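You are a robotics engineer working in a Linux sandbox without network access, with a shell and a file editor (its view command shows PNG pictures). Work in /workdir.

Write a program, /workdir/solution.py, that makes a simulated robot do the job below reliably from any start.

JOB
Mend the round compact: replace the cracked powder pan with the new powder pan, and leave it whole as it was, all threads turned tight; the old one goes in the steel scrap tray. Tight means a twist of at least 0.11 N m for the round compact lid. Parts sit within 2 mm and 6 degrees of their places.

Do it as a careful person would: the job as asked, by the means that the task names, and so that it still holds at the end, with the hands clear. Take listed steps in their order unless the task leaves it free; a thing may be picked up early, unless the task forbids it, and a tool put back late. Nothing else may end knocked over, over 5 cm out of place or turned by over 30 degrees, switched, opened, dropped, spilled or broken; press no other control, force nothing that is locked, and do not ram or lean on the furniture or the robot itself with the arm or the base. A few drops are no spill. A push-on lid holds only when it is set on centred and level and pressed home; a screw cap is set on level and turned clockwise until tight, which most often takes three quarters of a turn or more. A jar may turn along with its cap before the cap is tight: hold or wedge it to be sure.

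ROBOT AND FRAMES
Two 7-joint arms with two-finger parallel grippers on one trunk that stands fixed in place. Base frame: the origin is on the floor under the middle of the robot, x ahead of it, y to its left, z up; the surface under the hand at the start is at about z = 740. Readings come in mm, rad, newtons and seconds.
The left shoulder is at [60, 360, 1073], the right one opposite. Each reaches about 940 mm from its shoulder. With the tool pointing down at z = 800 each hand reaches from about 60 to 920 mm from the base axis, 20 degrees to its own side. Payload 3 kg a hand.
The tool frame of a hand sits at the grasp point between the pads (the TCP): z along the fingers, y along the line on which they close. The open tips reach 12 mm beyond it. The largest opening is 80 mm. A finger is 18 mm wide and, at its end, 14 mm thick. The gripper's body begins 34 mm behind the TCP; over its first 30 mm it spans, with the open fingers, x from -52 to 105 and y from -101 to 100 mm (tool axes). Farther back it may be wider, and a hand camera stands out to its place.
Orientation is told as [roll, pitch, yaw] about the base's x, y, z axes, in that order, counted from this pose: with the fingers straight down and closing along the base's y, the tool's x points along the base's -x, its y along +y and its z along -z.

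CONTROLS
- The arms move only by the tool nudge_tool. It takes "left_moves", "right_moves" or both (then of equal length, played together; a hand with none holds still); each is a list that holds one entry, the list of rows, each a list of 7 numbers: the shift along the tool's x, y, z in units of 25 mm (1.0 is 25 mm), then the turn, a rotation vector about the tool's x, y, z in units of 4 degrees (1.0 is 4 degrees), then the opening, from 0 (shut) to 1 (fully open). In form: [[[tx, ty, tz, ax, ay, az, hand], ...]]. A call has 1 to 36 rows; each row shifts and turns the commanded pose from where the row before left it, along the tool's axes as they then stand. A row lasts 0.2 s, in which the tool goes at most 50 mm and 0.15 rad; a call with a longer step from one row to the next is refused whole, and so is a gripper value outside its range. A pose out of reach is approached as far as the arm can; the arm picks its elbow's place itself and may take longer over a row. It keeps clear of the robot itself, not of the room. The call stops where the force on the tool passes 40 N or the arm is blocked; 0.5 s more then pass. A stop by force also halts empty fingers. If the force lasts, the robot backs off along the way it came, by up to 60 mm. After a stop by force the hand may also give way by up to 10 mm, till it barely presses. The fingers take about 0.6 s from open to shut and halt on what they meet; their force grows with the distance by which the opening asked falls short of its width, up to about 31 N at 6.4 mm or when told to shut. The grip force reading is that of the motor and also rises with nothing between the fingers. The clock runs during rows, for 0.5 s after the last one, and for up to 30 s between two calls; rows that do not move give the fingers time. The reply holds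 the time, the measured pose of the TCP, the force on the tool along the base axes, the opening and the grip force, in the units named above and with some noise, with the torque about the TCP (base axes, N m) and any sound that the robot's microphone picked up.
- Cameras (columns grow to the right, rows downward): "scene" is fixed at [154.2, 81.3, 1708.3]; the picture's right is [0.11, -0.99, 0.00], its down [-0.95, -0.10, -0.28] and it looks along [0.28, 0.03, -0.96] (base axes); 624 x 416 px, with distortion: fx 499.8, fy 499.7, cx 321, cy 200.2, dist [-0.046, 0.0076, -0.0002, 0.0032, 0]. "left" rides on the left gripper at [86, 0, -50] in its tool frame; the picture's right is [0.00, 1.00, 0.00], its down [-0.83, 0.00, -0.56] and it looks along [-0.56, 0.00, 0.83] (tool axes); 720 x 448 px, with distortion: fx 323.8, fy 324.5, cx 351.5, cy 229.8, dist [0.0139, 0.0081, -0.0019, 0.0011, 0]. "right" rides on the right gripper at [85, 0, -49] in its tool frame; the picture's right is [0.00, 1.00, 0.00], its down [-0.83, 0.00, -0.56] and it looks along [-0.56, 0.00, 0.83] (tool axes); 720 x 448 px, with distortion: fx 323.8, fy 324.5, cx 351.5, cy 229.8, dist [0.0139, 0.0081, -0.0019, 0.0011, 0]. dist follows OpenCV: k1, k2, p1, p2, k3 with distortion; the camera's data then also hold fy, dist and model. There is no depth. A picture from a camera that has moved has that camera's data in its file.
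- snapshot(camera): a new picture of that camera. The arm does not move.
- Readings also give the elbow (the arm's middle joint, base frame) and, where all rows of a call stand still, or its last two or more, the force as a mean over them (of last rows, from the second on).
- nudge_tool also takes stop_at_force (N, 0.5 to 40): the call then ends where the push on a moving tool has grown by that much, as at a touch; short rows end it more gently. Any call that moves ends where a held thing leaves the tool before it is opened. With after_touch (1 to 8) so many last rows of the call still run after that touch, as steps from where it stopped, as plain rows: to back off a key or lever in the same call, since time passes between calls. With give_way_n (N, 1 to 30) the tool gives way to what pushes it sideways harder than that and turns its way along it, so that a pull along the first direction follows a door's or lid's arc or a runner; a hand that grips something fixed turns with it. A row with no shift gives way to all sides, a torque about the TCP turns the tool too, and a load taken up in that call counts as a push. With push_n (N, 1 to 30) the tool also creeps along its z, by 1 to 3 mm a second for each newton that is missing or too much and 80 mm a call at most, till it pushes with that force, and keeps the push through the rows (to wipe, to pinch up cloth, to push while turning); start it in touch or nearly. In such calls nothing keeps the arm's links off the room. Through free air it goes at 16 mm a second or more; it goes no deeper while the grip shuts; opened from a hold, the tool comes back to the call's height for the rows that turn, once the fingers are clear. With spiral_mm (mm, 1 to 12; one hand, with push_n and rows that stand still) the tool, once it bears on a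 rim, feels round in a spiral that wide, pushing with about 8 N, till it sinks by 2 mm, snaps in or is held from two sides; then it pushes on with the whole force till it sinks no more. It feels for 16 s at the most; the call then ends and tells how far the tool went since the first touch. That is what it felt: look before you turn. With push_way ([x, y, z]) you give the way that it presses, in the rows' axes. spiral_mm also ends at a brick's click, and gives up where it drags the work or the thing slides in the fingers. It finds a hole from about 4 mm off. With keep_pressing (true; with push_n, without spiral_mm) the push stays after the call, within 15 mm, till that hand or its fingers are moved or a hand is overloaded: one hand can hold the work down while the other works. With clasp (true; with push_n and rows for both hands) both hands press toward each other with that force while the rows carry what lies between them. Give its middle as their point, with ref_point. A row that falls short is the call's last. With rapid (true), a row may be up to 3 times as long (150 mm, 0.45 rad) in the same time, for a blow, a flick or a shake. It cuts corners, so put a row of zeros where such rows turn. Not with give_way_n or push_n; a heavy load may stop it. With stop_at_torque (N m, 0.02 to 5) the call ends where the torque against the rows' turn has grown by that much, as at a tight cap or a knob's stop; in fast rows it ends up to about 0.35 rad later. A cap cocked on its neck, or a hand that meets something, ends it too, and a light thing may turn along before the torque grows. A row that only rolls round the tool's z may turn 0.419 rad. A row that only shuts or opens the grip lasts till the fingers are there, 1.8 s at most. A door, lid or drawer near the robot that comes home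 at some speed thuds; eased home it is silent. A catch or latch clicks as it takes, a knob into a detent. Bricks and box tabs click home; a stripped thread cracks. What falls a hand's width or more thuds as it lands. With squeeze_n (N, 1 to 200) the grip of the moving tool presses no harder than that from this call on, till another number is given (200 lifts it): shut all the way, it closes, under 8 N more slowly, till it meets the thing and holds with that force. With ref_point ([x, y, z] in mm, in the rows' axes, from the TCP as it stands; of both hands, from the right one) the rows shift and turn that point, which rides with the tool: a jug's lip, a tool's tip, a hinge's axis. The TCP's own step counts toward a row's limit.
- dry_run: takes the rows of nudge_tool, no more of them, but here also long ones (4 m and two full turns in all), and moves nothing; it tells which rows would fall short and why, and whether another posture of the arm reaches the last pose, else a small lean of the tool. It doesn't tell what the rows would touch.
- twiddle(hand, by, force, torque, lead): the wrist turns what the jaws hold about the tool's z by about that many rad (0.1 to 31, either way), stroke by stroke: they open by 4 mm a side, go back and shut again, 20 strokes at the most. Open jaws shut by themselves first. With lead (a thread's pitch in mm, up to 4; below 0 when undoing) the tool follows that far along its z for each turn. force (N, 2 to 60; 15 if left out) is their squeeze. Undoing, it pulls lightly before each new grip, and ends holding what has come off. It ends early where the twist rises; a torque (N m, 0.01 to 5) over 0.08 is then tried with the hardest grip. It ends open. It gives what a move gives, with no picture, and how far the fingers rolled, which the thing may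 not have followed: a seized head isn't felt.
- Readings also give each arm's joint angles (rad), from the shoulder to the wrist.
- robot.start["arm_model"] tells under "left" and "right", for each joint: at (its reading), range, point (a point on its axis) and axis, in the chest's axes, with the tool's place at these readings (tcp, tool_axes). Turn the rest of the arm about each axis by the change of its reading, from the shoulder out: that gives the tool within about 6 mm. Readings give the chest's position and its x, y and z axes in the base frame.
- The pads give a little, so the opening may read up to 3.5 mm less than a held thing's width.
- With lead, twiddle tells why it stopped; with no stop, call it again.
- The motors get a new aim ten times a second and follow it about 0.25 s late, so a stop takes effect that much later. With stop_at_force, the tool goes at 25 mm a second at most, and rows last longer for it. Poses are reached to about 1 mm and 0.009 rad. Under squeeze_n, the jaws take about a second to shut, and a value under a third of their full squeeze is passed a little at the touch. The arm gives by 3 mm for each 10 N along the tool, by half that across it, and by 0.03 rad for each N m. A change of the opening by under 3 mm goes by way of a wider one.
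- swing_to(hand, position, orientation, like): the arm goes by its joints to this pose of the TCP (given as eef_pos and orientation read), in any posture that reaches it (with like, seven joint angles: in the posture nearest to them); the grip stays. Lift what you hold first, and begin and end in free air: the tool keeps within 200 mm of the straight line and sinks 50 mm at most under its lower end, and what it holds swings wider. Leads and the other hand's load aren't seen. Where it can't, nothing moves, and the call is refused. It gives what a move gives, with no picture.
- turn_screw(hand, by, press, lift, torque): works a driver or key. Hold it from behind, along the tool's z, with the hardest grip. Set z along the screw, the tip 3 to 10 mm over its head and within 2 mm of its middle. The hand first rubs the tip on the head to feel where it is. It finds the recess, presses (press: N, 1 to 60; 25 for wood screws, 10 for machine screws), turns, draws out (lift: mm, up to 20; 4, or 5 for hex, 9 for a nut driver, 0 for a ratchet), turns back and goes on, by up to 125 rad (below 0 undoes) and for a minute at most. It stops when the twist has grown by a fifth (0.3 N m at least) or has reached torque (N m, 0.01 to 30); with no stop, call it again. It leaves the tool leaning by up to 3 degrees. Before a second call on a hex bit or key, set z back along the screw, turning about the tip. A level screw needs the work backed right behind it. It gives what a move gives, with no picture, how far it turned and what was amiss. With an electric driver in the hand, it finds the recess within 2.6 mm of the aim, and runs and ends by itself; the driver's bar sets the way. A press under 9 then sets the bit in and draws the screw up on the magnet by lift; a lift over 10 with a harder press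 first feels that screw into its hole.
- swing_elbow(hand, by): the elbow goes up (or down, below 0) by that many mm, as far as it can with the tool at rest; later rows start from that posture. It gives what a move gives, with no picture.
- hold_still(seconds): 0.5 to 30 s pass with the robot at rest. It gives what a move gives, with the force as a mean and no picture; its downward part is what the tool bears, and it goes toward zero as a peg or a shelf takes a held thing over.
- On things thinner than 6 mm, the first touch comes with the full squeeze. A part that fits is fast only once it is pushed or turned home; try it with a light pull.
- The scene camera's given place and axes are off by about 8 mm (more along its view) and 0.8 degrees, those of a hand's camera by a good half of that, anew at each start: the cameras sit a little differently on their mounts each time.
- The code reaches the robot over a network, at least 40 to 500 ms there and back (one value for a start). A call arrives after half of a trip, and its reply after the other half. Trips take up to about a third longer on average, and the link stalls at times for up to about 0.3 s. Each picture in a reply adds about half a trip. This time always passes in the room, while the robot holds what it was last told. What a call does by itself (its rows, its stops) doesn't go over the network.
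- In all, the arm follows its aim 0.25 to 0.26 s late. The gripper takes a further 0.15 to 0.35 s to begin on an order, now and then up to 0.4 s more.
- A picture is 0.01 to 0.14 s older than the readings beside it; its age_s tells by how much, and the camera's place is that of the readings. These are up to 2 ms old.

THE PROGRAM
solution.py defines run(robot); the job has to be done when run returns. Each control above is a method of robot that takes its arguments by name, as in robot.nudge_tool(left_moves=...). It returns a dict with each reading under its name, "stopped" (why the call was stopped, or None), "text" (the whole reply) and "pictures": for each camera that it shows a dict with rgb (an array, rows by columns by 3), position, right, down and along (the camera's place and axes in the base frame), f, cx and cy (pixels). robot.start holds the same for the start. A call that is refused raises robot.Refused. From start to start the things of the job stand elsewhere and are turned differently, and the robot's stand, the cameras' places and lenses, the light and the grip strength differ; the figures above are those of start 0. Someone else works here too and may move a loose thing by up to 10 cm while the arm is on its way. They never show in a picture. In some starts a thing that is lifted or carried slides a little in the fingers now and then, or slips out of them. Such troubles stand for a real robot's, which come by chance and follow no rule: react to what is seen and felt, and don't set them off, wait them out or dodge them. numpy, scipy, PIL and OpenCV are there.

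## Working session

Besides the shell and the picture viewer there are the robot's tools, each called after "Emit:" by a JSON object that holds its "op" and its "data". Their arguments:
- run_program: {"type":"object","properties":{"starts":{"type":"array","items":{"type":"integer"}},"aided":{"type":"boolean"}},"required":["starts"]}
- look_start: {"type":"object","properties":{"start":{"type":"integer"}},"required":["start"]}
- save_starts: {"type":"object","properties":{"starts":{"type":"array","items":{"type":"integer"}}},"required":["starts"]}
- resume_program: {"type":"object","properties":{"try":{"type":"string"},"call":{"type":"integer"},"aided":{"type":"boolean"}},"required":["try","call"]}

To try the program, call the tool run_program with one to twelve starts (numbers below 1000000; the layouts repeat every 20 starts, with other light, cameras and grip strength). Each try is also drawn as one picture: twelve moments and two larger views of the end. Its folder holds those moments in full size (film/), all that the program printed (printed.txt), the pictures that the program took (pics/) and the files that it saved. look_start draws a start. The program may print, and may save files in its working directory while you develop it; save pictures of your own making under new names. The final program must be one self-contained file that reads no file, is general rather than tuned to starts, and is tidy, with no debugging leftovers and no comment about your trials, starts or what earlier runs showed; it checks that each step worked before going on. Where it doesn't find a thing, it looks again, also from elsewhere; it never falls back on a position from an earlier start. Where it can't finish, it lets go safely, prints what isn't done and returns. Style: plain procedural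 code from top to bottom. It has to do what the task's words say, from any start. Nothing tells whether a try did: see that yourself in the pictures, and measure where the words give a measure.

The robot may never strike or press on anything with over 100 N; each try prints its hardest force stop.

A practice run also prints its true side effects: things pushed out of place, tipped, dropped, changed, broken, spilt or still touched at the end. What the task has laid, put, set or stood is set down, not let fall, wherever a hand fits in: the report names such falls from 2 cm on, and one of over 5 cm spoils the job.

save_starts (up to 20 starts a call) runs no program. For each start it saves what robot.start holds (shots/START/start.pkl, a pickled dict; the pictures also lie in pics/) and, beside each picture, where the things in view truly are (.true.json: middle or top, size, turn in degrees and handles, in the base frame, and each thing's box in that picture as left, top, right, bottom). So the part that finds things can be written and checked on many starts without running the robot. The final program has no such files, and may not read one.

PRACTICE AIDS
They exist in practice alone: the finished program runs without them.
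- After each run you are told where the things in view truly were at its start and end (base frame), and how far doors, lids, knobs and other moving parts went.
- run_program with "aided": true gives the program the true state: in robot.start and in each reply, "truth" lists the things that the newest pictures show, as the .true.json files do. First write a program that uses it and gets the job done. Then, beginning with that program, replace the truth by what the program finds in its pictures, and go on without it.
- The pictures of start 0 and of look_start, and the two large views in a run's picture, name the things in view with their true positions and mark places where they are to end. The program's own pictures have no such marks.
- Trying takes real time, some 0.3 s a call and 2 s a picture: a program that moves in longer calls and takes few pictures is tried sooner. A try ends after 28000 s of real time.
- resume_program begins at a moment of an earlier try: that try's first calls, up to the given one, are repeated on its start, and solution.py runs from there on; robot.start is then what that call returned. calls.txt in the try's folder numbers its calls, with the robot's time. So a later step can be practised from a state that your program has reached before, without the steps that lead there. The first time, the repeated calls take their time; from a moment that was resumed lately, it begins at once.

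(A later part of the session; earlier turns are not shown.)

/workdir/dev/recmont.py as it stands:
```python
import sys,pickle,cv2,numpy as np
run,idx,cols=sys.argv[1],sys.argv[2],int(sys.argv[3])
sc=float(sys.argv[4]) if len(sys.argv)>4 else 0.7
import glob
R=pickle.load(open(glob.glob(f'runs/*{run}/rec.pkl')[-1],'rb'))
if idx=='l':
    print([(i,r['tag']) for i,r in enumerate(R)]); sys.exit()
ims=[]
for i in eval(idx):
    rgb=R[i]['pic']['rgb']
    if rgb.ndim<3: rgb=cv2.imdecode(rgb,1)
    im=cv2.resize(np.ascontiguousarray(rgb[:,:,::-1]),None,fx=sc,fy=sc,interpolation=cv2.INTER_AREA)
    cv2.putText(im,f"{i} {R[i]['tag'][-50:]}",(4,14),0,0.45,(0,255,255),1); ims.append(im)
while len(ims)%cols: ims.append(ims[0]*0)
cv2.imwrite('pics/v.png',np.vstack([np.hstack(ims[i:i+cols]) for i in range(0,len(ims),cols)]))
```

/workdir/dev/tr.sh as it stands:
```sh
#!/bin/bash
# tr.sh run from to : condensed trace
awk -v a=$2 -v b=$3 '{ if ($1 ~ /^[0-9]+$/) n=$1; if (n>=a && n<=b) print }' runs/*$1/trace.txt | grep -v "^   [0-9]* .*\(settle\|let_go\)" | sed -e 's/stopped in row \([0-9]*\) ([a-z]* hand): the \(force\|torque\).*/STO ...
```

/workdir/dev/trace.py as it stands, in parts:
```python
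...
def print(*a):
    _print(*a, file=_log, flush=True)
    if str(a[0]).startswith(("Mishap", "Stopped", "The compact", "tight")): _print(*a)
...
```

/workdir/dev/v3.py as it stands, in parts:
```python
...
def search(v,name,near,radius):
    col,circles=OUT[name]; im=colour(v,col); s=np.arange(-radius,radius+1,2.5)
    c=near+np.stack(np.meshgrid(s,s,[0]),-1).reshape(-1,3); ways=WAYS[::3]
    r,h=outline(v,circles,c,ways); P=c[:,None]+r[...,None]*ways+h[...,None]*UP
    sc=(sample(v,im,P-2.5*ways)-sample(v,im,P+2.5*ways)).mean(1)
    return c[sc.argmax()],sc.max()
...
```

View /workdir/pics/v.png

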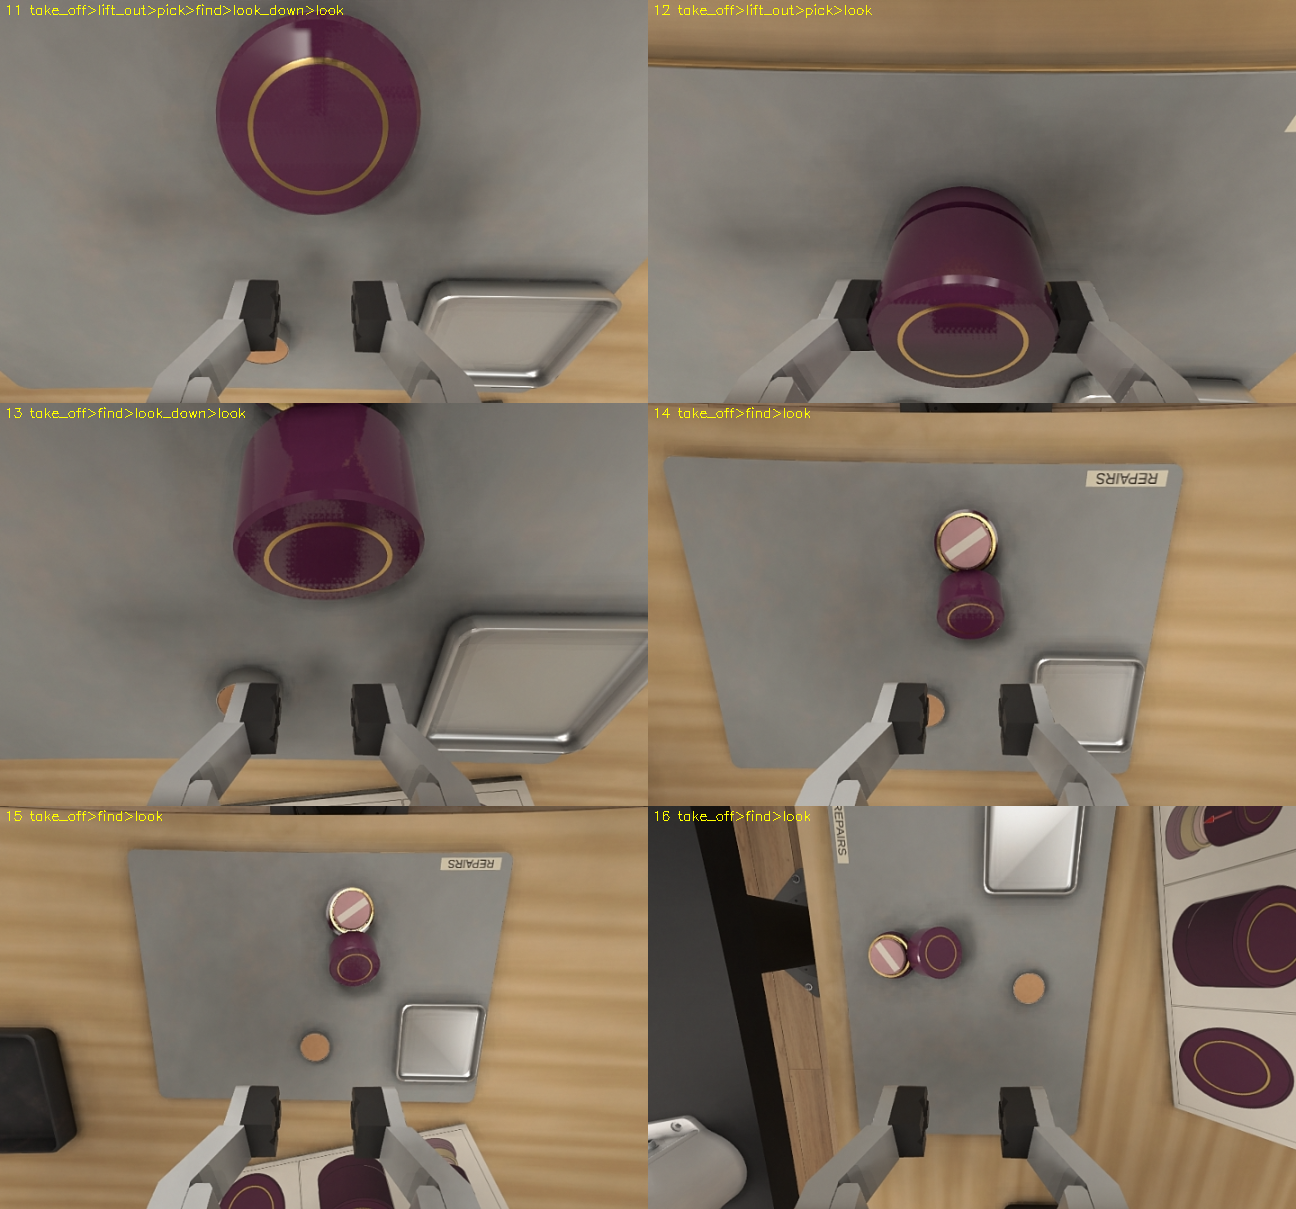

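```bash
cd /workdir; dev/tr.sh 029_start10 205 400 | grep -v "travel>fly\|released\|release>" | cut -c1-130; grep -n "note bezel" runs/029_*/trace.txt | awk '{print}' | python3 -c "
import sys,re,numpy as np
for l in sys.stdin:
    m=re.search(r'err \[(.*?)\]',l)
    if m and abs(np.array(m[1].split(),float)).max()>1.1: print(l.strip())"
```

```text
   207 seat>pick>sink>shift 311.2 [419.7, -130.8, 767.6] 0 F [-0.6, 0.3, 0.2] T -0.02 w 66.4 0.0
   208 seat>pick>stay 312.9 [419.6, -130.7, 767.7] 0 F [-0.8, -0.2, 0.4] T 0.03 w 48.9 32.2
   209 seat>pick>look picture 42
   210 seat>pick>fly 314.4 [419.8, -130.7, 804.7] 0 F [0.7, 0.1, -0.6] T 0.0 w 48.9 32.1
      truth gold bezel [406.0, 5.0, 795.0] tilt 0
   212 seat>look picture 43
      note new pan [353.1  -8.6 764.2] err [0.1 0.4 0.2]
   215 seat>sink>shift 321.6 [353.1, -9.3, 794.9] 15 F [0.5, 0.0, 0.2] T 0.02 w 48.9 31.7
      truth gold bezel [354.0, -8.0, 787.0] tilt 0
   221 seat>has_slid>look picture 44
slid? bezel 40 40
   222 seat>touch>shift 327.6 [353.0, -8.4, 790.7] 15 F [0.2, -0.2, 0.0] T -0.01 w 48.9 31.8 STOP6
touched bezel [-0.4  0.1  7.1]
   223 seat>press>stay 329.2 [353.4, -8.9, 783.9] 15 F [-2.6, 3.3, 14.5] T -0.01 w 48.9 31.9 heard: snap
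pressed bezel [-0.  -0.4  0.3] heard: snap
      truth gold bezel [353.0, -8.0, 776.0] tilt 0
   232 find>look picture 46
      note bezel [353.6  -8.2 769.2] err [ 0.6 -0.2  0.2]
   234 seat>find>look picture 47
      note bezel [353.5  -8.  769.2] err [0.5 0.  0.2]
   236 seat>pick>find>look picture 48
      note puff [ 320.1 -105.   751.7] err [ 1.1 -0.  -0.3]
   244 seat>pick>sink>shift 352.0 [319.7, -103.8, 768.2] 0 F [-0.3, -0.4, 0.1] T 0.01 w 58.1 0.0
   249 seat>pick>stay 356.8 [320.4, -104.7, 768.4] 0 F [0.7, -0.5, 0.0] T -0.01 w 39.9 31.7
   250 seat>pick>look picture 49
   251 seat>pick>fly 358.4 [320.9, -105.2, 805.3] 0 F [0.5, 0.6, 0.4] T 0.02 w 39.9 31.9
      truth powder puff [404.0, 6.0, 797.0] tilt 0
   253 seat>look picture 50
      note bezel [353.5  -7.9 769.2] err [0.5 0.1 0.2]
   257 seat>sink>shift 366.2 [354.3, -8.4, 803.0] 15 F [-0.2, -0.1, -0.1] T 0.04 w 39.9 31.8
      truth powder puff [353.0, -8.0, 793.0] tilt 0
   262 seat>has_slid>look picture 51
slid? puff 39 34
   263 seat>touch>shift 371.6 [354.6, -8.3, 795.4] 15 F [0.9, 0.6, 0.4] T 0.01 w 39.9 32.1 STOP7
touched puff [ 0.8 -0.5 -0.5]
   264 seat>press>stay 373.2 [354.7, -8.5, 795.3] 15 F [-1.3, 0.0, 2.5] T 0.01 w 39.9 32.3
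pressed puff [ 0.9 -0.7 -0.6] 
      truth round compact base [355.0, -12.0, 760.0] tilt 0
      truth new powder pan [355.0, -13.0, 770.0] tilt 0
      truth powder puff [353.0, -8.0, 786.0] tilt 8
      truth gold bezel [355.0, -12.0, 776.0] tilt 0
   273 find>look picture 53
      note puff [353.7  -7.8 779.2] err [0.7 0.2 2.2]
centred puff [-2.1  0.4 10. ]
Mishap: the puff is off centre.
   278 recover>fly 387.9 [410.1, -10.4, 823.4] 0 F [-0.1, -0.7, -0.2] T 0.0 w 70.0 0.0
   280 seat>find>look picture 54
      note bezel [355.2 -12.4 769.2] err [ 0.2 -0.4  0.2]
   282 seat>pick>find>look picture 55
      note puff [353.8  -7.8 779.2] err [0.8 0.2 2.2]
   284 seat>pick>sink>shift 395.3 [353.7, -7.5, 796.1] 15 F [-0.9, 0.5, 0.1] T 0.0 w 57.7 0.0
   285 seat>pick>stay 397.0 [353.6, -7.5, 796.1] 15 F [0.9, 0.7, 0.1] T 0.0 w 40.6 31.5
      truth powder puff [353.0, -8.0, 786.0] tilt 9
   286 seat>pick>look picture 56
   287 seat>pick>fly 398.4 [354.4, -7.1, 807.1] 15 F [0.3, -0.1, 0.5] T 0.01 w 40.6 32.2
      truth powder puff [405.0, 6.0, 797.0] tilt 10
   289 seat>look picture 57
      note bezel [355.1 -12.3 769.2] err [ 0.1 -0.3  0.2]
   291 seat>sink>shift 402.9 [354.9, -12.5, 803.2] 15 F [-1.4, 0.6, -0.1] T 0.02 w 40.6 31.4
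      truth powder puff [354.0, -13.0, 793.0] tilt 9
   292 seat>has_slid>look picture 58
slid? puff 29 23
   293 seat>touch>shift 404.9 [356.2, -12.3, 797.8] 15 F [-0.4, 0.2, 0.7] T 0.03 w 40.6 31.8 STOP6
touched puff [ 1.2 -0.   1.7]
   294 seat>press>stay 406.5 [356.3, -12.5, 797.7] 15 F [0.4, 0.9, 2.8] T 0.02 w 40.6 31.0
pressed puff [ 1.3 -0.2  1.6] 
   295 seat>ease>shift 407.3 [356.3, -12.5, 797.8] 15 F [-0.3, 0.4, 0.0] T 0.0 w 40.6 31.7
Mishap: the puff stands 1.6 mm too high.
   298 recover>park>shift 413.6 [329.7, -112.6, 777.6] 0 F [-0.4, -0.5, -0.3] T -0.01 w 40.6 32.3
   299 recover>park>touch>shift 415.9 [329.5, -113.0, 770.4] 0 F [0.1, 0.2, 0.8] T 0.0 w 40.6 31.6 STOP8
      truth powder puff [330.0, -113.0, 757.0] tilt 0
   310 recover>fly 428.9 [329.8, -112.0, 822.2] 0 F [-0.2, 0.0, 0.3] T 0.07 w 70.4 0.1
   312 seat>find>look picture 60
      note bezel [355.4 -12.3 769.2] err [0.4 0.7 0.2]
   314 seat>pick>find>look picture 61
      note puff [ 329.3 -112.9  753.5] err [-0.7  0.1  1.5]
   317 seat>pick>sink>shift 440.1 [330.1, -112.5, 770.5] 0 F [-0.6, -0.2, 0.0] T 0.03 w 58.3 0.1
   319 seat>pick>stay 442.6 [329.3, -112.6, 770.5] 0 F [-1.2, -0.5, -0.7] T 0.02 w 40.2 32.3
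      truth powder puff [330.0, -112.0, 759.0] tilt 1
   320 seat>pick>look picture 62
   321 seat>pick>fly 444.1 [328.9, -112.4, 807.0] 0 F [0.0, -1.1, -0.6] T -0.01 w 40.2 31.3
      truth powder puff [412.0, -13.0, 795.0] tilt 1
   323 seat>look picture 63
      note bezel [355.1 -12.2 769.2] err [0.1 0.8 0.2]
   326 seat>sink>shift 450.9 [354.8, -12.5, 803.8] 0 F [-1.1, 0.5, 0.9] T 0.0 w 40.2 31.4
      truth powder puff [355.0, -12.0, 792.0] tilt 1
   327 seat>has_slid>look picture 64
slid? puff 40 40
   328 seat>touch>shift 453.2 [356.3, -12.0, 797.3] 0 F [0.1, -0.2, -0.2] T -0.01 w 40.2 32.1 STOP8
touched puff [1.2 0.2 1.1]
   329 seat>press>stay 454.8 [355.9, -12.5, 796.5] 0 F [0.0, 0.6, 3.0] T 0.0 w 40.2 31.9
pressed puff [ 0.8 -0.3  0.3] 
      truth powder puff [356.0, -12.0, 785.0] tilt 1
   338 find>look picture 66
      note puff [356.8 -11.6 779.2] err [0.8 0.4 0.2]
centred puff [ 1.2  1.2 10. ]
Mishap: the puff is off centre.
   343 recover>fly 469.4 [411.4, -12.4, 822.1] 0 F [0.0, 0.5, 0.1] T 0.01 w 69.5 0.0
   345 seat>find>look picture 67
   348 seat>find>look picture 68
   351 seat>find>look picture 69
      note bezel [355.5 -10.7 779.7] err [ 0.5  2.3 10.7]
   354 seat>find>look picture 70
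   357 seat>find>look picture 71
      note bezel [357.2  -9.8 779.7] err [ 2.2  3.2 10.7]
   360 seat>find>look picture 72
      note bezel [355.7 -12.5 769.2] err [0.7 0.5 0.2]
   362 seat>pick>find>look picture 73
      note puff [356.8 -11.4 779.2] err [0.8 0.6 0.2]
   367 seat>pick>sink>shift 513.0 [357.1, -11.7, 796.1] 0 F [-0.3, 1.0, -0.1] T -0.02 w 57.6 0.1
   368 seat>pick>stay 514.7 [357.2, -11.7, 796.1] 0 F [-0.7, -0.3, -0.2] T -0.01 w 40.1 32.2
   369 seat>pick>look picture 74
   370 seat>pick>fly 516.1 [356.9, -11.6, 806.8] 0 F [-0.5, 0.6, -0.6] T 0.01 w 40.1 32.0
      truth powder puff [410.0, -11.0, 795.0] tilt 1
   372 seat>look picture 75
      note bezel [355.5 -12.4 769.2] err [0.5 0.6 0.2]
   376 seat>sink>shift 522.2 [356.5, -11.0, 803.1] 0 F [0.1, -0.3, 0.0] T 0.01 w 40.1 31.3
      truth powder puff [354.0, -13.0, 792.0] tilt 1
   379 seat>has_slid>look picture 76
slid? puff 40 40
   380 seat>touch>shift 526.2 [356.2, -13.0, 796.0] 0 F [-0.2, 0.6, 0.0] T -0.03 w 40.1 32.5 STOP8
touched puff [ 0.2 -0.6 -0.1]
   381 seat>press>stay 527.8 [356.4, -13.2, 795.9] 0 F [0.0, 1.5, 3.2] T -0.08 w 40.1 32.0
pressed puff [ 0.4 -0.8 -0.2] 
      truth powder puff [355.0, -13.0, 785.0] tilt 0
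   390 find>look picture 78
      note puff [355.4 -13.  779.2] err [0.4 0.  0.2]
centred puff [-0.5 -0.2 10. ]
   392 close>find>look picture 79
      note lid [354.9  94.1 751.7] err [ 0.9  0.1 -0.3]
   394 close>seat>find>look picture 80
      note puff [355.3 -13.1 779.2] err [ 0.3 -0.1  0.2]
   396 close>seat>pick>find>look picture 81
      note lid [354.6  94.3 751.7] err [ 0.6  0.3 -0.3]
runs/029_start10/trace.txt:255:      note bezel [ 419.3 -131.2  753.3] err [ 0.3 -0.2  1.3]
runs/029_start10/trace.txt:457:      note bezel [355.5 -10.7 779.7] err [ 0.5  2.3 10.7]
runs/029_start10/trace.txt:464:      note bezel [357.2  -9.8 779.7] err [ 2.2  3.2 10.7]
runs/029_start12/trace.txt:259:      note bezel [551.5 -66.8 753.3] err [-0.5  0.2  1.3]
runs/029_start13/trace.txt:252:      note bezel [ 635.3 -112.4  754.2] err [-1.7  0.6  2.2]
runs/029_start13/trace.txt:295:      note bezel [ 638.  -108.8  753.5] err [-1.   0.2  1.5]
runs/029_start13/trace.txt:388:      note bezel [ 568.6 -160.5  769.1] err [1.6 0.5 0.1]
runs/029_start14/trace.txt:242:      note bezel [ 658.  -162.5  754. ] err [-1.  -0.5  2. ]
runs/029_start4/trace.txt:286:      note bezel [5.784e+02 4.000e-01 7.544e+02] err [-0.6 -0.6  2.4]
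runs/029_start8/trace.txt:257:      note bezel [ 492.  -118.2  754.1] err [-1.  -0.2  2.1]
```

```bash
cd /workdir; awk '{ if ($1 ~ /^[0-9]+$/) n=$1; if (n>=262 && n<=273) print }' runs/029_start10/trace.txt | cut -c1-140; awk '{ if ($1 ~ /^[0-9]+$/) n=$1; if (n>=270 && n<=300) print }' runs/029_start13/trace.txt | cut -c1-140;  python3 dev/recmont.py 029_start10 '[50,51,52,53,66,78]' 2 0.9
```

```text
   262 put_in>seat>has_slid>look picture 51
slid? puff 39 34
   263 put_in>seat>touch>shift 371.6 [354.6, -8.3, 795.4] 15 F [0.9, 0.6, 0.4] T 0.01 w 39.9 32.1 stopped in row 7 (left hand): the force on
touched puff [ 0.8 -0.5 -0.5]
   264 put_in>seat>press>stay 373.2 [354.7, -8.5, 795.3] 15 F [-1.3, 0.0, 2.5] T 0.01 w 39.9 32.3
pressed puff [ 0.9 -0.7 -0.6] 
   265 put_in>seat>release>let_go>ease>shift 374.0 [354.7, -8.4, 795.4] 15 F [0.4, 0.6, 0.5] T 0.01 w 39.9 32.4
   266 put_in>seat>release>let_go>stay 375.3 [354.8, -8.5, 795.3] 15 F [-0.3, 0.3, 2.5] T 0.0 w 40.6 11.4
   267 put_in>seat>release>let_go>stay 376.6 [354.5, -8.2, 794.4] 15 F [-0.6, 0.7, 1.4] T -0.02 w 41.7 1.2
   268 put_in>seat>release>let_go>stay 377.6 [354.6, -8.3, 794.4] 15 F [-0.7, 0.0, 0.3] T -0.04 w 45.9 0.1
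   269 put_in>seat>release>let_go>stay 378.8 [354.5, -8.3, 794.4] 15 F [0.5, -0.3, 0.1] T 0.01 w 57.9 0.1
      truth round compact base [355.0, -12.0, 760.0] tilt 0
      truth new powder pan [355.0, -13.0, 770.0] tilt 0
      truth powder puff [353.0, -8.0, 786.0] tilt 8
      truth gold bezel [355.0, -12.0, 776.0] tilt 0
   270 put_in>seat>release>look picture 52
released puff 0.39 0.0
   271 put_in>seat>release>fly 380.2 [354.0, -7.4, 822.3] 15 F [0.5, 0.0, 0.0] T -0.01 w 57.9 0.1
   272 put_in>find>look_down>travel>fly 381.6 [410.2, -10.4, 823.3] 0 F [-0.6, 0.4, 0.3] T 0.0 w 57.9 0.1
   273 put_in>find>look_down>look picture 53
      note puff [353.7  -7.8 779.2] err [0.7 0.2 2.2]
centred puff [-2.1  0.4 10. ]
Mishap: the puff is off centre.
   270 put_in>seat>pick>settle>shift 427.6 [437.2, -165.9, 822.0] 0 F [0.9, -0.4, -0.3] T 0.0 w 58.4 0.1
   271 put_in>seat>pick>sink>shift 432.0 [437.2, -166.2, 766.7] 0 F [0.6, -0.3, -0.7] T 0.01 w 58.4 0.0
   272 put_in>seat>pick>sink>settle>shift 432.8 [437.5, -166.1, 767.8] 0 F [0.0, -0.6, 0.3] T 0.03 w 58.4 0.1
   273 put_in>seat>pick>stay 434.6 [437.4, -166.2, 767.7] 0 F [0.3, 0.1, 0.1] T -0.01 w 40.3 31.8
   274 put_in>seat>pick>look picture 61
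   275 put_in>seat>pick>fly 436.2 [437.1, -166.4, 806.5] 0 F [-0.2, -0.4, 0.1] T 0.0 w 40.4 32.0
   276 put_in>seat>look_down>travel>fly 440.4 [622.1, -160.5, 807.5] 0 F [0.0, -0.6, 0.3] T 0.01 w 40.4 32.2
      truth powder puff [622.0, -160.0, 798.0] tilt 1
   277 put_in>seat>look_down>look picture 62
      note bezel [ 566.9 -160.5  769.1] err [-0.1  0.5  0.1]
   278 put_in>seat>carry>travel>fly 442.5 [567.7, -159.9, 806.5] 0 F [0.7, -1.0, 0.0] T -0.02 w 40.4 32.2
   279 put_in>seat>settle>shift 443.3 [566.8, -160.7, 806.6] 0 F [0.3, 1.1, -0.1] T 0.02 w 40.4 32.1
   280 put_in>seat>sink>shift 444.4 [566.7, -160.7, 802.6] 0 F [-0.6, -0.5, 0.2] T 0.06 w 40.4 31.9
      truth powder puff [567.0, -161.0, 793.0] tilt 0
   281 put_in>seat>has_slid>look picture 63
slid? puff 37 34
   282 put_in>seat>touch>shift 447.0 [567.0, -160.6, 794.6] 0 F [-0.1, 0.3, 0.5] T -0.02 w 40.4 31.9 stopped in row 8 (right hand): the forc
touched puff [-0.1 -0.1 -0.9]
   283 put_in>seat>press>stay 448.6 [567.1, -160.5, 794.6] 0 F [0.0, -1.3, 2.7] T 0.03 w 40.4 32.3
pressed puff [-0.   0.  -0.9] 
   284 put_in>seat>release>let_go>ease>shift 449.5 [567.1, -160.5, 794.6] 0 F [0.7, 0.5, -0.5] T 0.02 w 40.4 31.6
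   285 put_in>seat>release>let_go>stay 450.8 [567.1, -160.5, 794.6] 0 F [-0.2, -1.1, 3.0] T -0.02 w 40.9 10.8
   286 put_in>seat>release>let_go>stay 452.2 [566.9, -160.6, 794.3] 0 F [0.4, 0.5, 0.7] T 0.0 w 47.2 25.4
   287 put_in>seat>release>let_go>stay 453.4 [566.9, -160.5, 794.3] 0 F [0.5, 0.0, -0.1] T -0.02 w 45.7 0.1 stopped in row 1 (right hand): t
   288 put_in>seat>release>let_go>stay 454.3 [566.9, -160.5, 794.3] 0 F [0.7, 0.0, -0.2] T 0.05 w 58.4 0.0
      truth powder puff [567.0, -161.0, 785.0] tilt 0
   289 put_in>seat>release>look picture 64
released puff 0.51 1.0
   290 put_in>seat>release>fly 455.8 [567.2, -160.8, 822.1] 0 F [0.6, 0.3, -1.2] T 0.02 w 58.4 0.1
   291 put_in>find>look_down>travel>fly 457.0 [622.0, -160.4, 821.9] 0 F [-0.7, 0.5, -0.5] T -0.01 w 58.4 0.0
   292 put_in>find>look_down>look picture 65
      note puff [ 566.4 -161.   779.1] err [-0.6 -0.   0.1]
centred puff [-2.  -0.5 10. ]
Mishap: the puff is off centre.
   293 recover>let_go>stay 458.9 [622.0, -160.2, 822.2] 0 F [0.2, -0.1, -0.6] T 0.01 w 56.8 0.0
   294 recover>let_go>stay 460.2 [622.0, -160.2, 822.2] 0 F [0.1, -1.1, -0.1] T -0.01 w 60.7 0.1
   295 recover>let_go>stay 461.6 [622.0, -160.2, 822.2] 0 F [0.9, 0.7, -0.1] T 0.01 w 64.7 0.0
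   296 recover>let_go>stay 462.6 [622.0, -160.2, 822.2] 0 F [-0.5, 1.4, 0.0] T -0.01 w 70.8 0.2
   297 recover>fly 463.9 [622.0, -160.2, 822.2] 0 F [-0.3, -1.1, 0.5] T 0.0 w 70.8 0.1
   298 put_in>seat>find>look_down>travel>fly 465.1 [622.1, -160.7, 822.2] 0 F [0.5, -0.8, 0.4] T 0.06 w 70.8 0.0
   299 put_in>seat>find>look_down>look picture 66
      note bezel [ 568.6 -160.5  769.1] err [1.6 0.5 0.1]
   300 put_in>seat>pick>find>look_down>travel>fly 466.8 [621.3, -160.8, 822.2] 0 F [-0.8, 0.5, 0.6] T -0.02 w 70.8 0.0
```

View /workdir/pics/v.png

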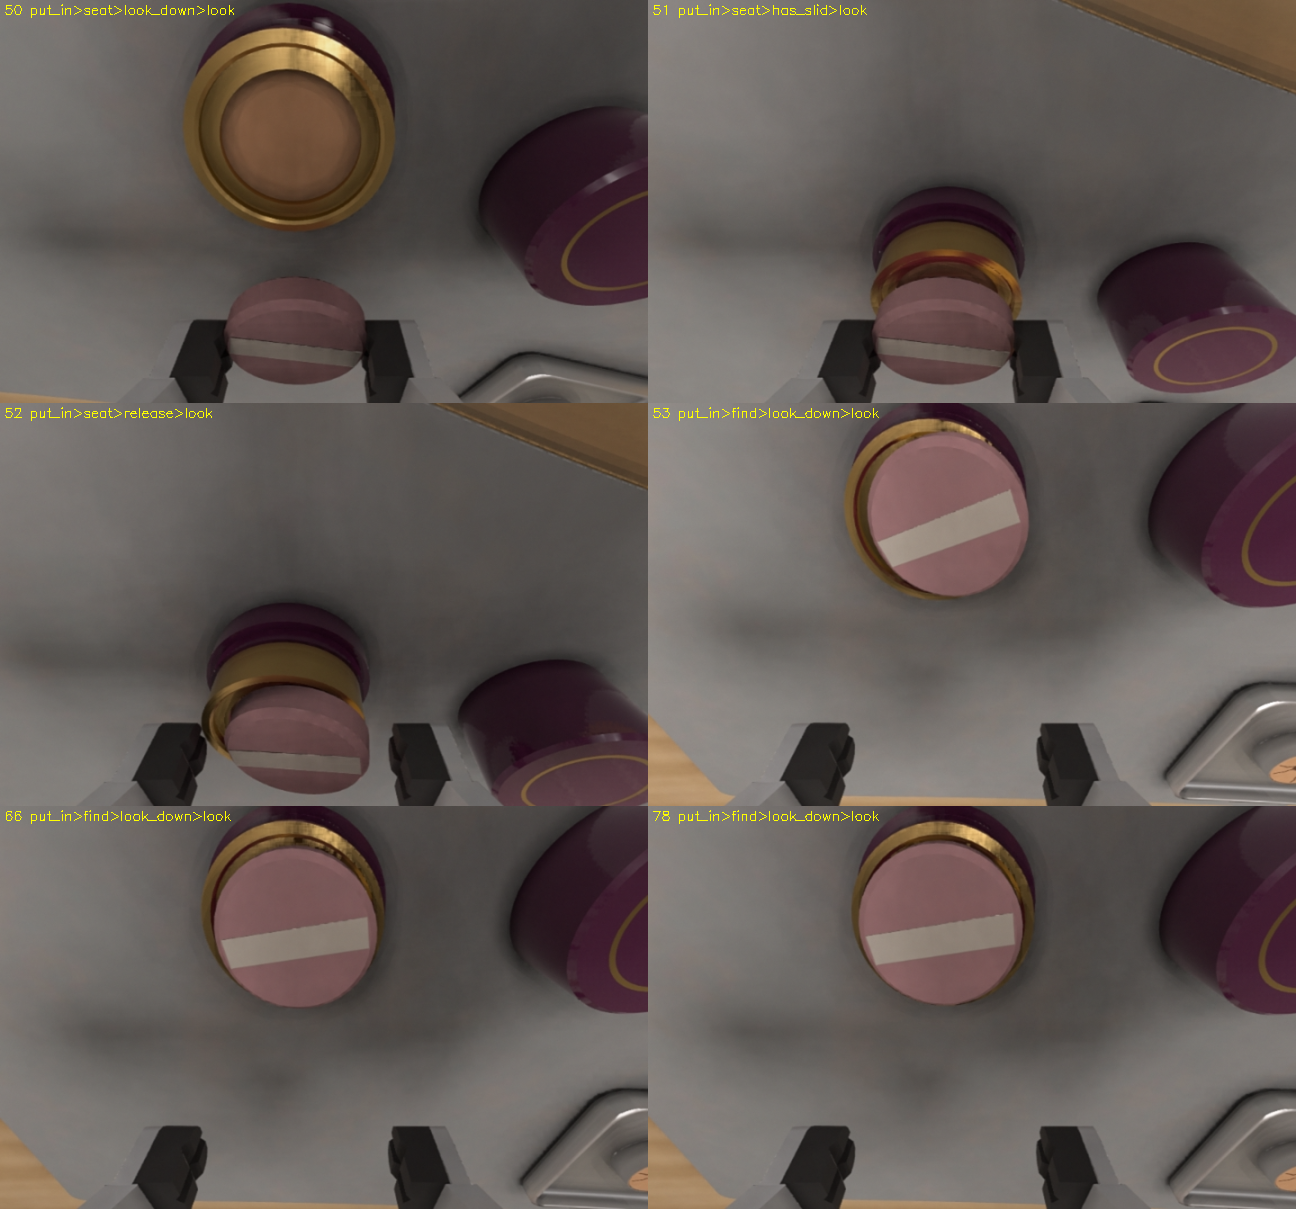

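```bash
cd /workdir; dev/tr.sh 029_start13 1 32 | cut -c1-130; dev/tr.sh 029_start13 195 215 | cut -c1-130; python3 dev/recmont.py 029_start13 l 1 | tr ')' '\n' | grep -n "has_slid\|pick>look" | head -20
```

```text
   1 survey>fly 2.0 [479.6, 189.5, 1069.6] 0 F [-0.2, -0.9, -0.1] T -0.02 w 79.8 0.1
      truth round compact base [563.0, -164.0, 760.0] tilt 0
      truth new powder pan [484.0, 23.0, 758.0] tilt 0
      truth round compact lid [563.0, -164.0, 780.0] tilt 0
      truth steel scrap tray [612.0, 4.0, 759.0] tilt 0
   2 survey>look picture 0
   3 survey>fly 5.2 [479.8, -190.0, 1070.3] 0 F [1.0, -0.3, 0.2] T 0.0 w 80.0 0.0
   4 survey>look picture 1
   5 fly 13.0 [380.5, 479.6, 1071.3] 0 F [0.1, 0.0, 0.1] T 0.01 w 79.8 0.1
   6 calibrate>travel>fly 14.8 [567.9, -162.6, 1070.1] 0 F [0.2, -0.3, -0.3] T 0.0 w 80.0 0.0
   7 calibrate>travel>fly 17.2 [568.4, -162.7, 901.6] 0 F [-0.1, 0.1, -0.2] T -0.02 w 80.0 0.1
   8 calibrate>look picture 2
      note lid [ 561.  -160.3  764. ] err [-2.   3.7  0. ]
   9 calibrate>travel>fly 19.4 [561.0, -160.1, 901.9] 0 F [0.2, 0.1, -0.1] T 0.0 w 80.0 0.0
   10 calibrate>travel>fly 20.6 [561.3, -160.8, 851.6] 0 F [0.5, -1.0, 0.1] T -0.01 w 80.0 0.2
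   11 calibrate>look picture 3
   12 calibrate>travel>fly 22.9 [600.1, -125.4, 826.8] 0 F [-0.8, 0.0, 0.6] T 0.01 w 80.0 0.0
   13 calibrate>look picture 4
   14 calibrate>travel>fly 28.1 [596.4, -160.3, 827.3] 90 F [0.0, -0.2, -0.2] T 0.01 w 80.0 0.0
   15 calibrate>look picture 5
   16 calibrate>travel>fly 29.7 [596.3, -159.9, 830.9] 90 F [0.2, -0.5, 0.9] T 0.05 w 80.0 0.1
   17 calibrate>travel>fly 33.9 [531.0, -155.7, 833.1] 170 F [-0.7, -0.3, 0.5] T 0.01 w 80.0 0.1
   18 calibrate>look picture 6
   19 calibrate>travel>fly 35.5 [531.5, -155.3, 836.6] 170 F [0.3, -0.4, 0.0] T -0.01 w 80.0 0.0
   20 calibrate>travel>fly 40.0 [561.0, -130.9, 837.1] 90 F [-0.1, -0.4, -0.2] T 0.0 w 80.0 0.1
   21 calibrate>look picture 7
   22 calibrate>find>travel>fly 45.1 [615.3, -160.5, 821.6] 0 F [-0.3, 0.1, 0.1] T 0.02 w 80.0 0.1
   23 calibrate>find>look picture 8
      note lid [ 561.  -159.5  774.1] err [-2.   4.5 10.1]
Mishap: the compact wasn't where it had been.
   24 recover>fly 46.7 [615.2, -160.6, 822.5] 0 F [0.0, 0.5, 0.6] T 0.02 w 80.0 0.1
   25 calibrate>travel>fly 48.4 [615.8, -160.0, 901.8] 0 F [1.2, -0.1, -0.7] T 0.0 w 80.0 0.1
   26 calibrate>travel>fly 49.6 [560.5, -160.3, 902.0] 0 F [-0.1, 0.2, -0.7] T 0.01 w 80.0 0.1
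   27 calibrate>look picture 9
      note lid [ 561.  -160.2  774.1] err [-2.   3.8 10.1]
   28 calibrate>travel>fly 51.7 [561.4, -159.8, 902.5] 0 F [0.2, 0.6, -0.3] T 0.02 w 80.0 0.0
   29 calibrate>travel>fly 52.9 [561.0, -160.6, 852.0] 0 F [-0.4, -0.1, 0.8] T 0.0 w 80.0 0.0
   30 calibrate>look picture 10
   31 calibrate>travel>fly 55.0 [601.3, -124.9, 827.0] 0 F [-0.5, 0.3, -0.2] T -0.04 w 80.0 0.1
   32 calibrate>look picture 11
   195 seat>find>look picture 46
      note new pan [ 565.2 -161.2  764.1] err [ 0.2 -0.2  0.1]
   196 seat>pick>find>travel>fly 326.1 [689.3, -125.9, 822.7] -15 F [0.5, 0.7, 0.3] T -0.02 w 56.2 0.0
   197 seat>pick>find>look picture 47
      note bezel [ 635.3 -112.4  754.2] err [-1.7  0.6  2.2]
   198 seat>pick>travel>fly 327.9 [634.5, -113.1, 822.2] -15 F [-1.1, 0.0, 0.2] T -0.02 w 66.5 0.0
   200 seat>pick>sink>shift 332.9 [635.6, -112.2, 769.0] -15 F [-0.3, -0.3, 0.0] T 0.01 w 66.5 0.1
   201 seat>pick>stay 334.9 [635.6, -112.1, 769.1] -15 F [-0.1, -0.2, 0.0] T 0.02 w 48.1 31.5
   202 seat>pick>look picture 48
   203 seat>pick>fly 336.6 [635.4, -112.7, 803.9] -15 F [-0.3, -0.3, -0.3] T -0.03 w 48.1 32.1
   204 seat>travel>fly 338.2 [620.3, -161.6, 806.4] 0 F [-0.1, -0.3, 0.0] T -0.02 w 48.1 31.6
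      truth gold bezel [622.0, -162.0, 796.0] tilt 1
   205 seat>look picture 49
      note new pan [ 565.2 -161.4  764.1] err [ 0.2 -0.4  0.1]
   206 seat>carry>travel>fly 340.2 [565.5, -160.7, 804.6] 0 F [0.2, -0.8, -0.2] T -0.01 w 48.1 31.9
   211 seat>sink>shift 344.8 [565.5, -161.2, 796.3] 0 F [-0.3, -0.3, -0.5] T 0.01 w 48.1 31.8
      truth gold bezel [567.0, -161.0, 786.0] tilt 0
   212 seat>has_slid>look picture 50
slid? bezel 21 10
Mishap: the bezel has slid in the fingers.
   213 recover>park>carry>travel>fly 346.4 [565.5, -161.1, 805.4] 0 F [-0.4, 0.3, 0.3] T -0.02 w 48.1 31.9
   214 recover>park>carry>travel>fly 350.4 [637.1, -109.4, 804.9] 75 F [-0.9, 0.5, -0.1] T -0.01 w 48.1 31.6
   215 recover>park>shift 353.0 [637.6, -109.7, 776.4] 75 F [0.8, 0.8, 0.1] T 0.0 w 48.1 31.8
20:, (19, 'take_off>lift_out>pick>look'
25:, (24, 'take_off>lift_out>pick>look'
30:, (29, 'take_off>lift_out>pick>look'
35:, (34, 'scrap>lift_out>pick>look'
42:, (41, 'put_in>seat>pick>look'
44:, (43, 'put_in>seat>has_slid>look'
49:, (48, 'put_in>seat>pick>look'
51:, (50, 'put_in>seat>has_slid>look'
55:, (54, 'put_in>seat>pick>look'
57:, (56, 'put_in>seat>has_slid>look'
62:, (61, 'put_in>seat>pick>look'
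64:, (63, 'put_in>seat>has_slid>look'
69:, (68, 'put_in>seat>pick>look'
71:, (70, 'put_in>seat>has_slid>look'
77:, (76, 'close>seat>pick>look'
79:, (78, 'close>seat>has_slid>look'
```

```bash
cd /workdir; python3 dev/recmont.py 029_start13 '[7,47,48,50,54,56]' 2 0.9
```

```text
(no output)
```

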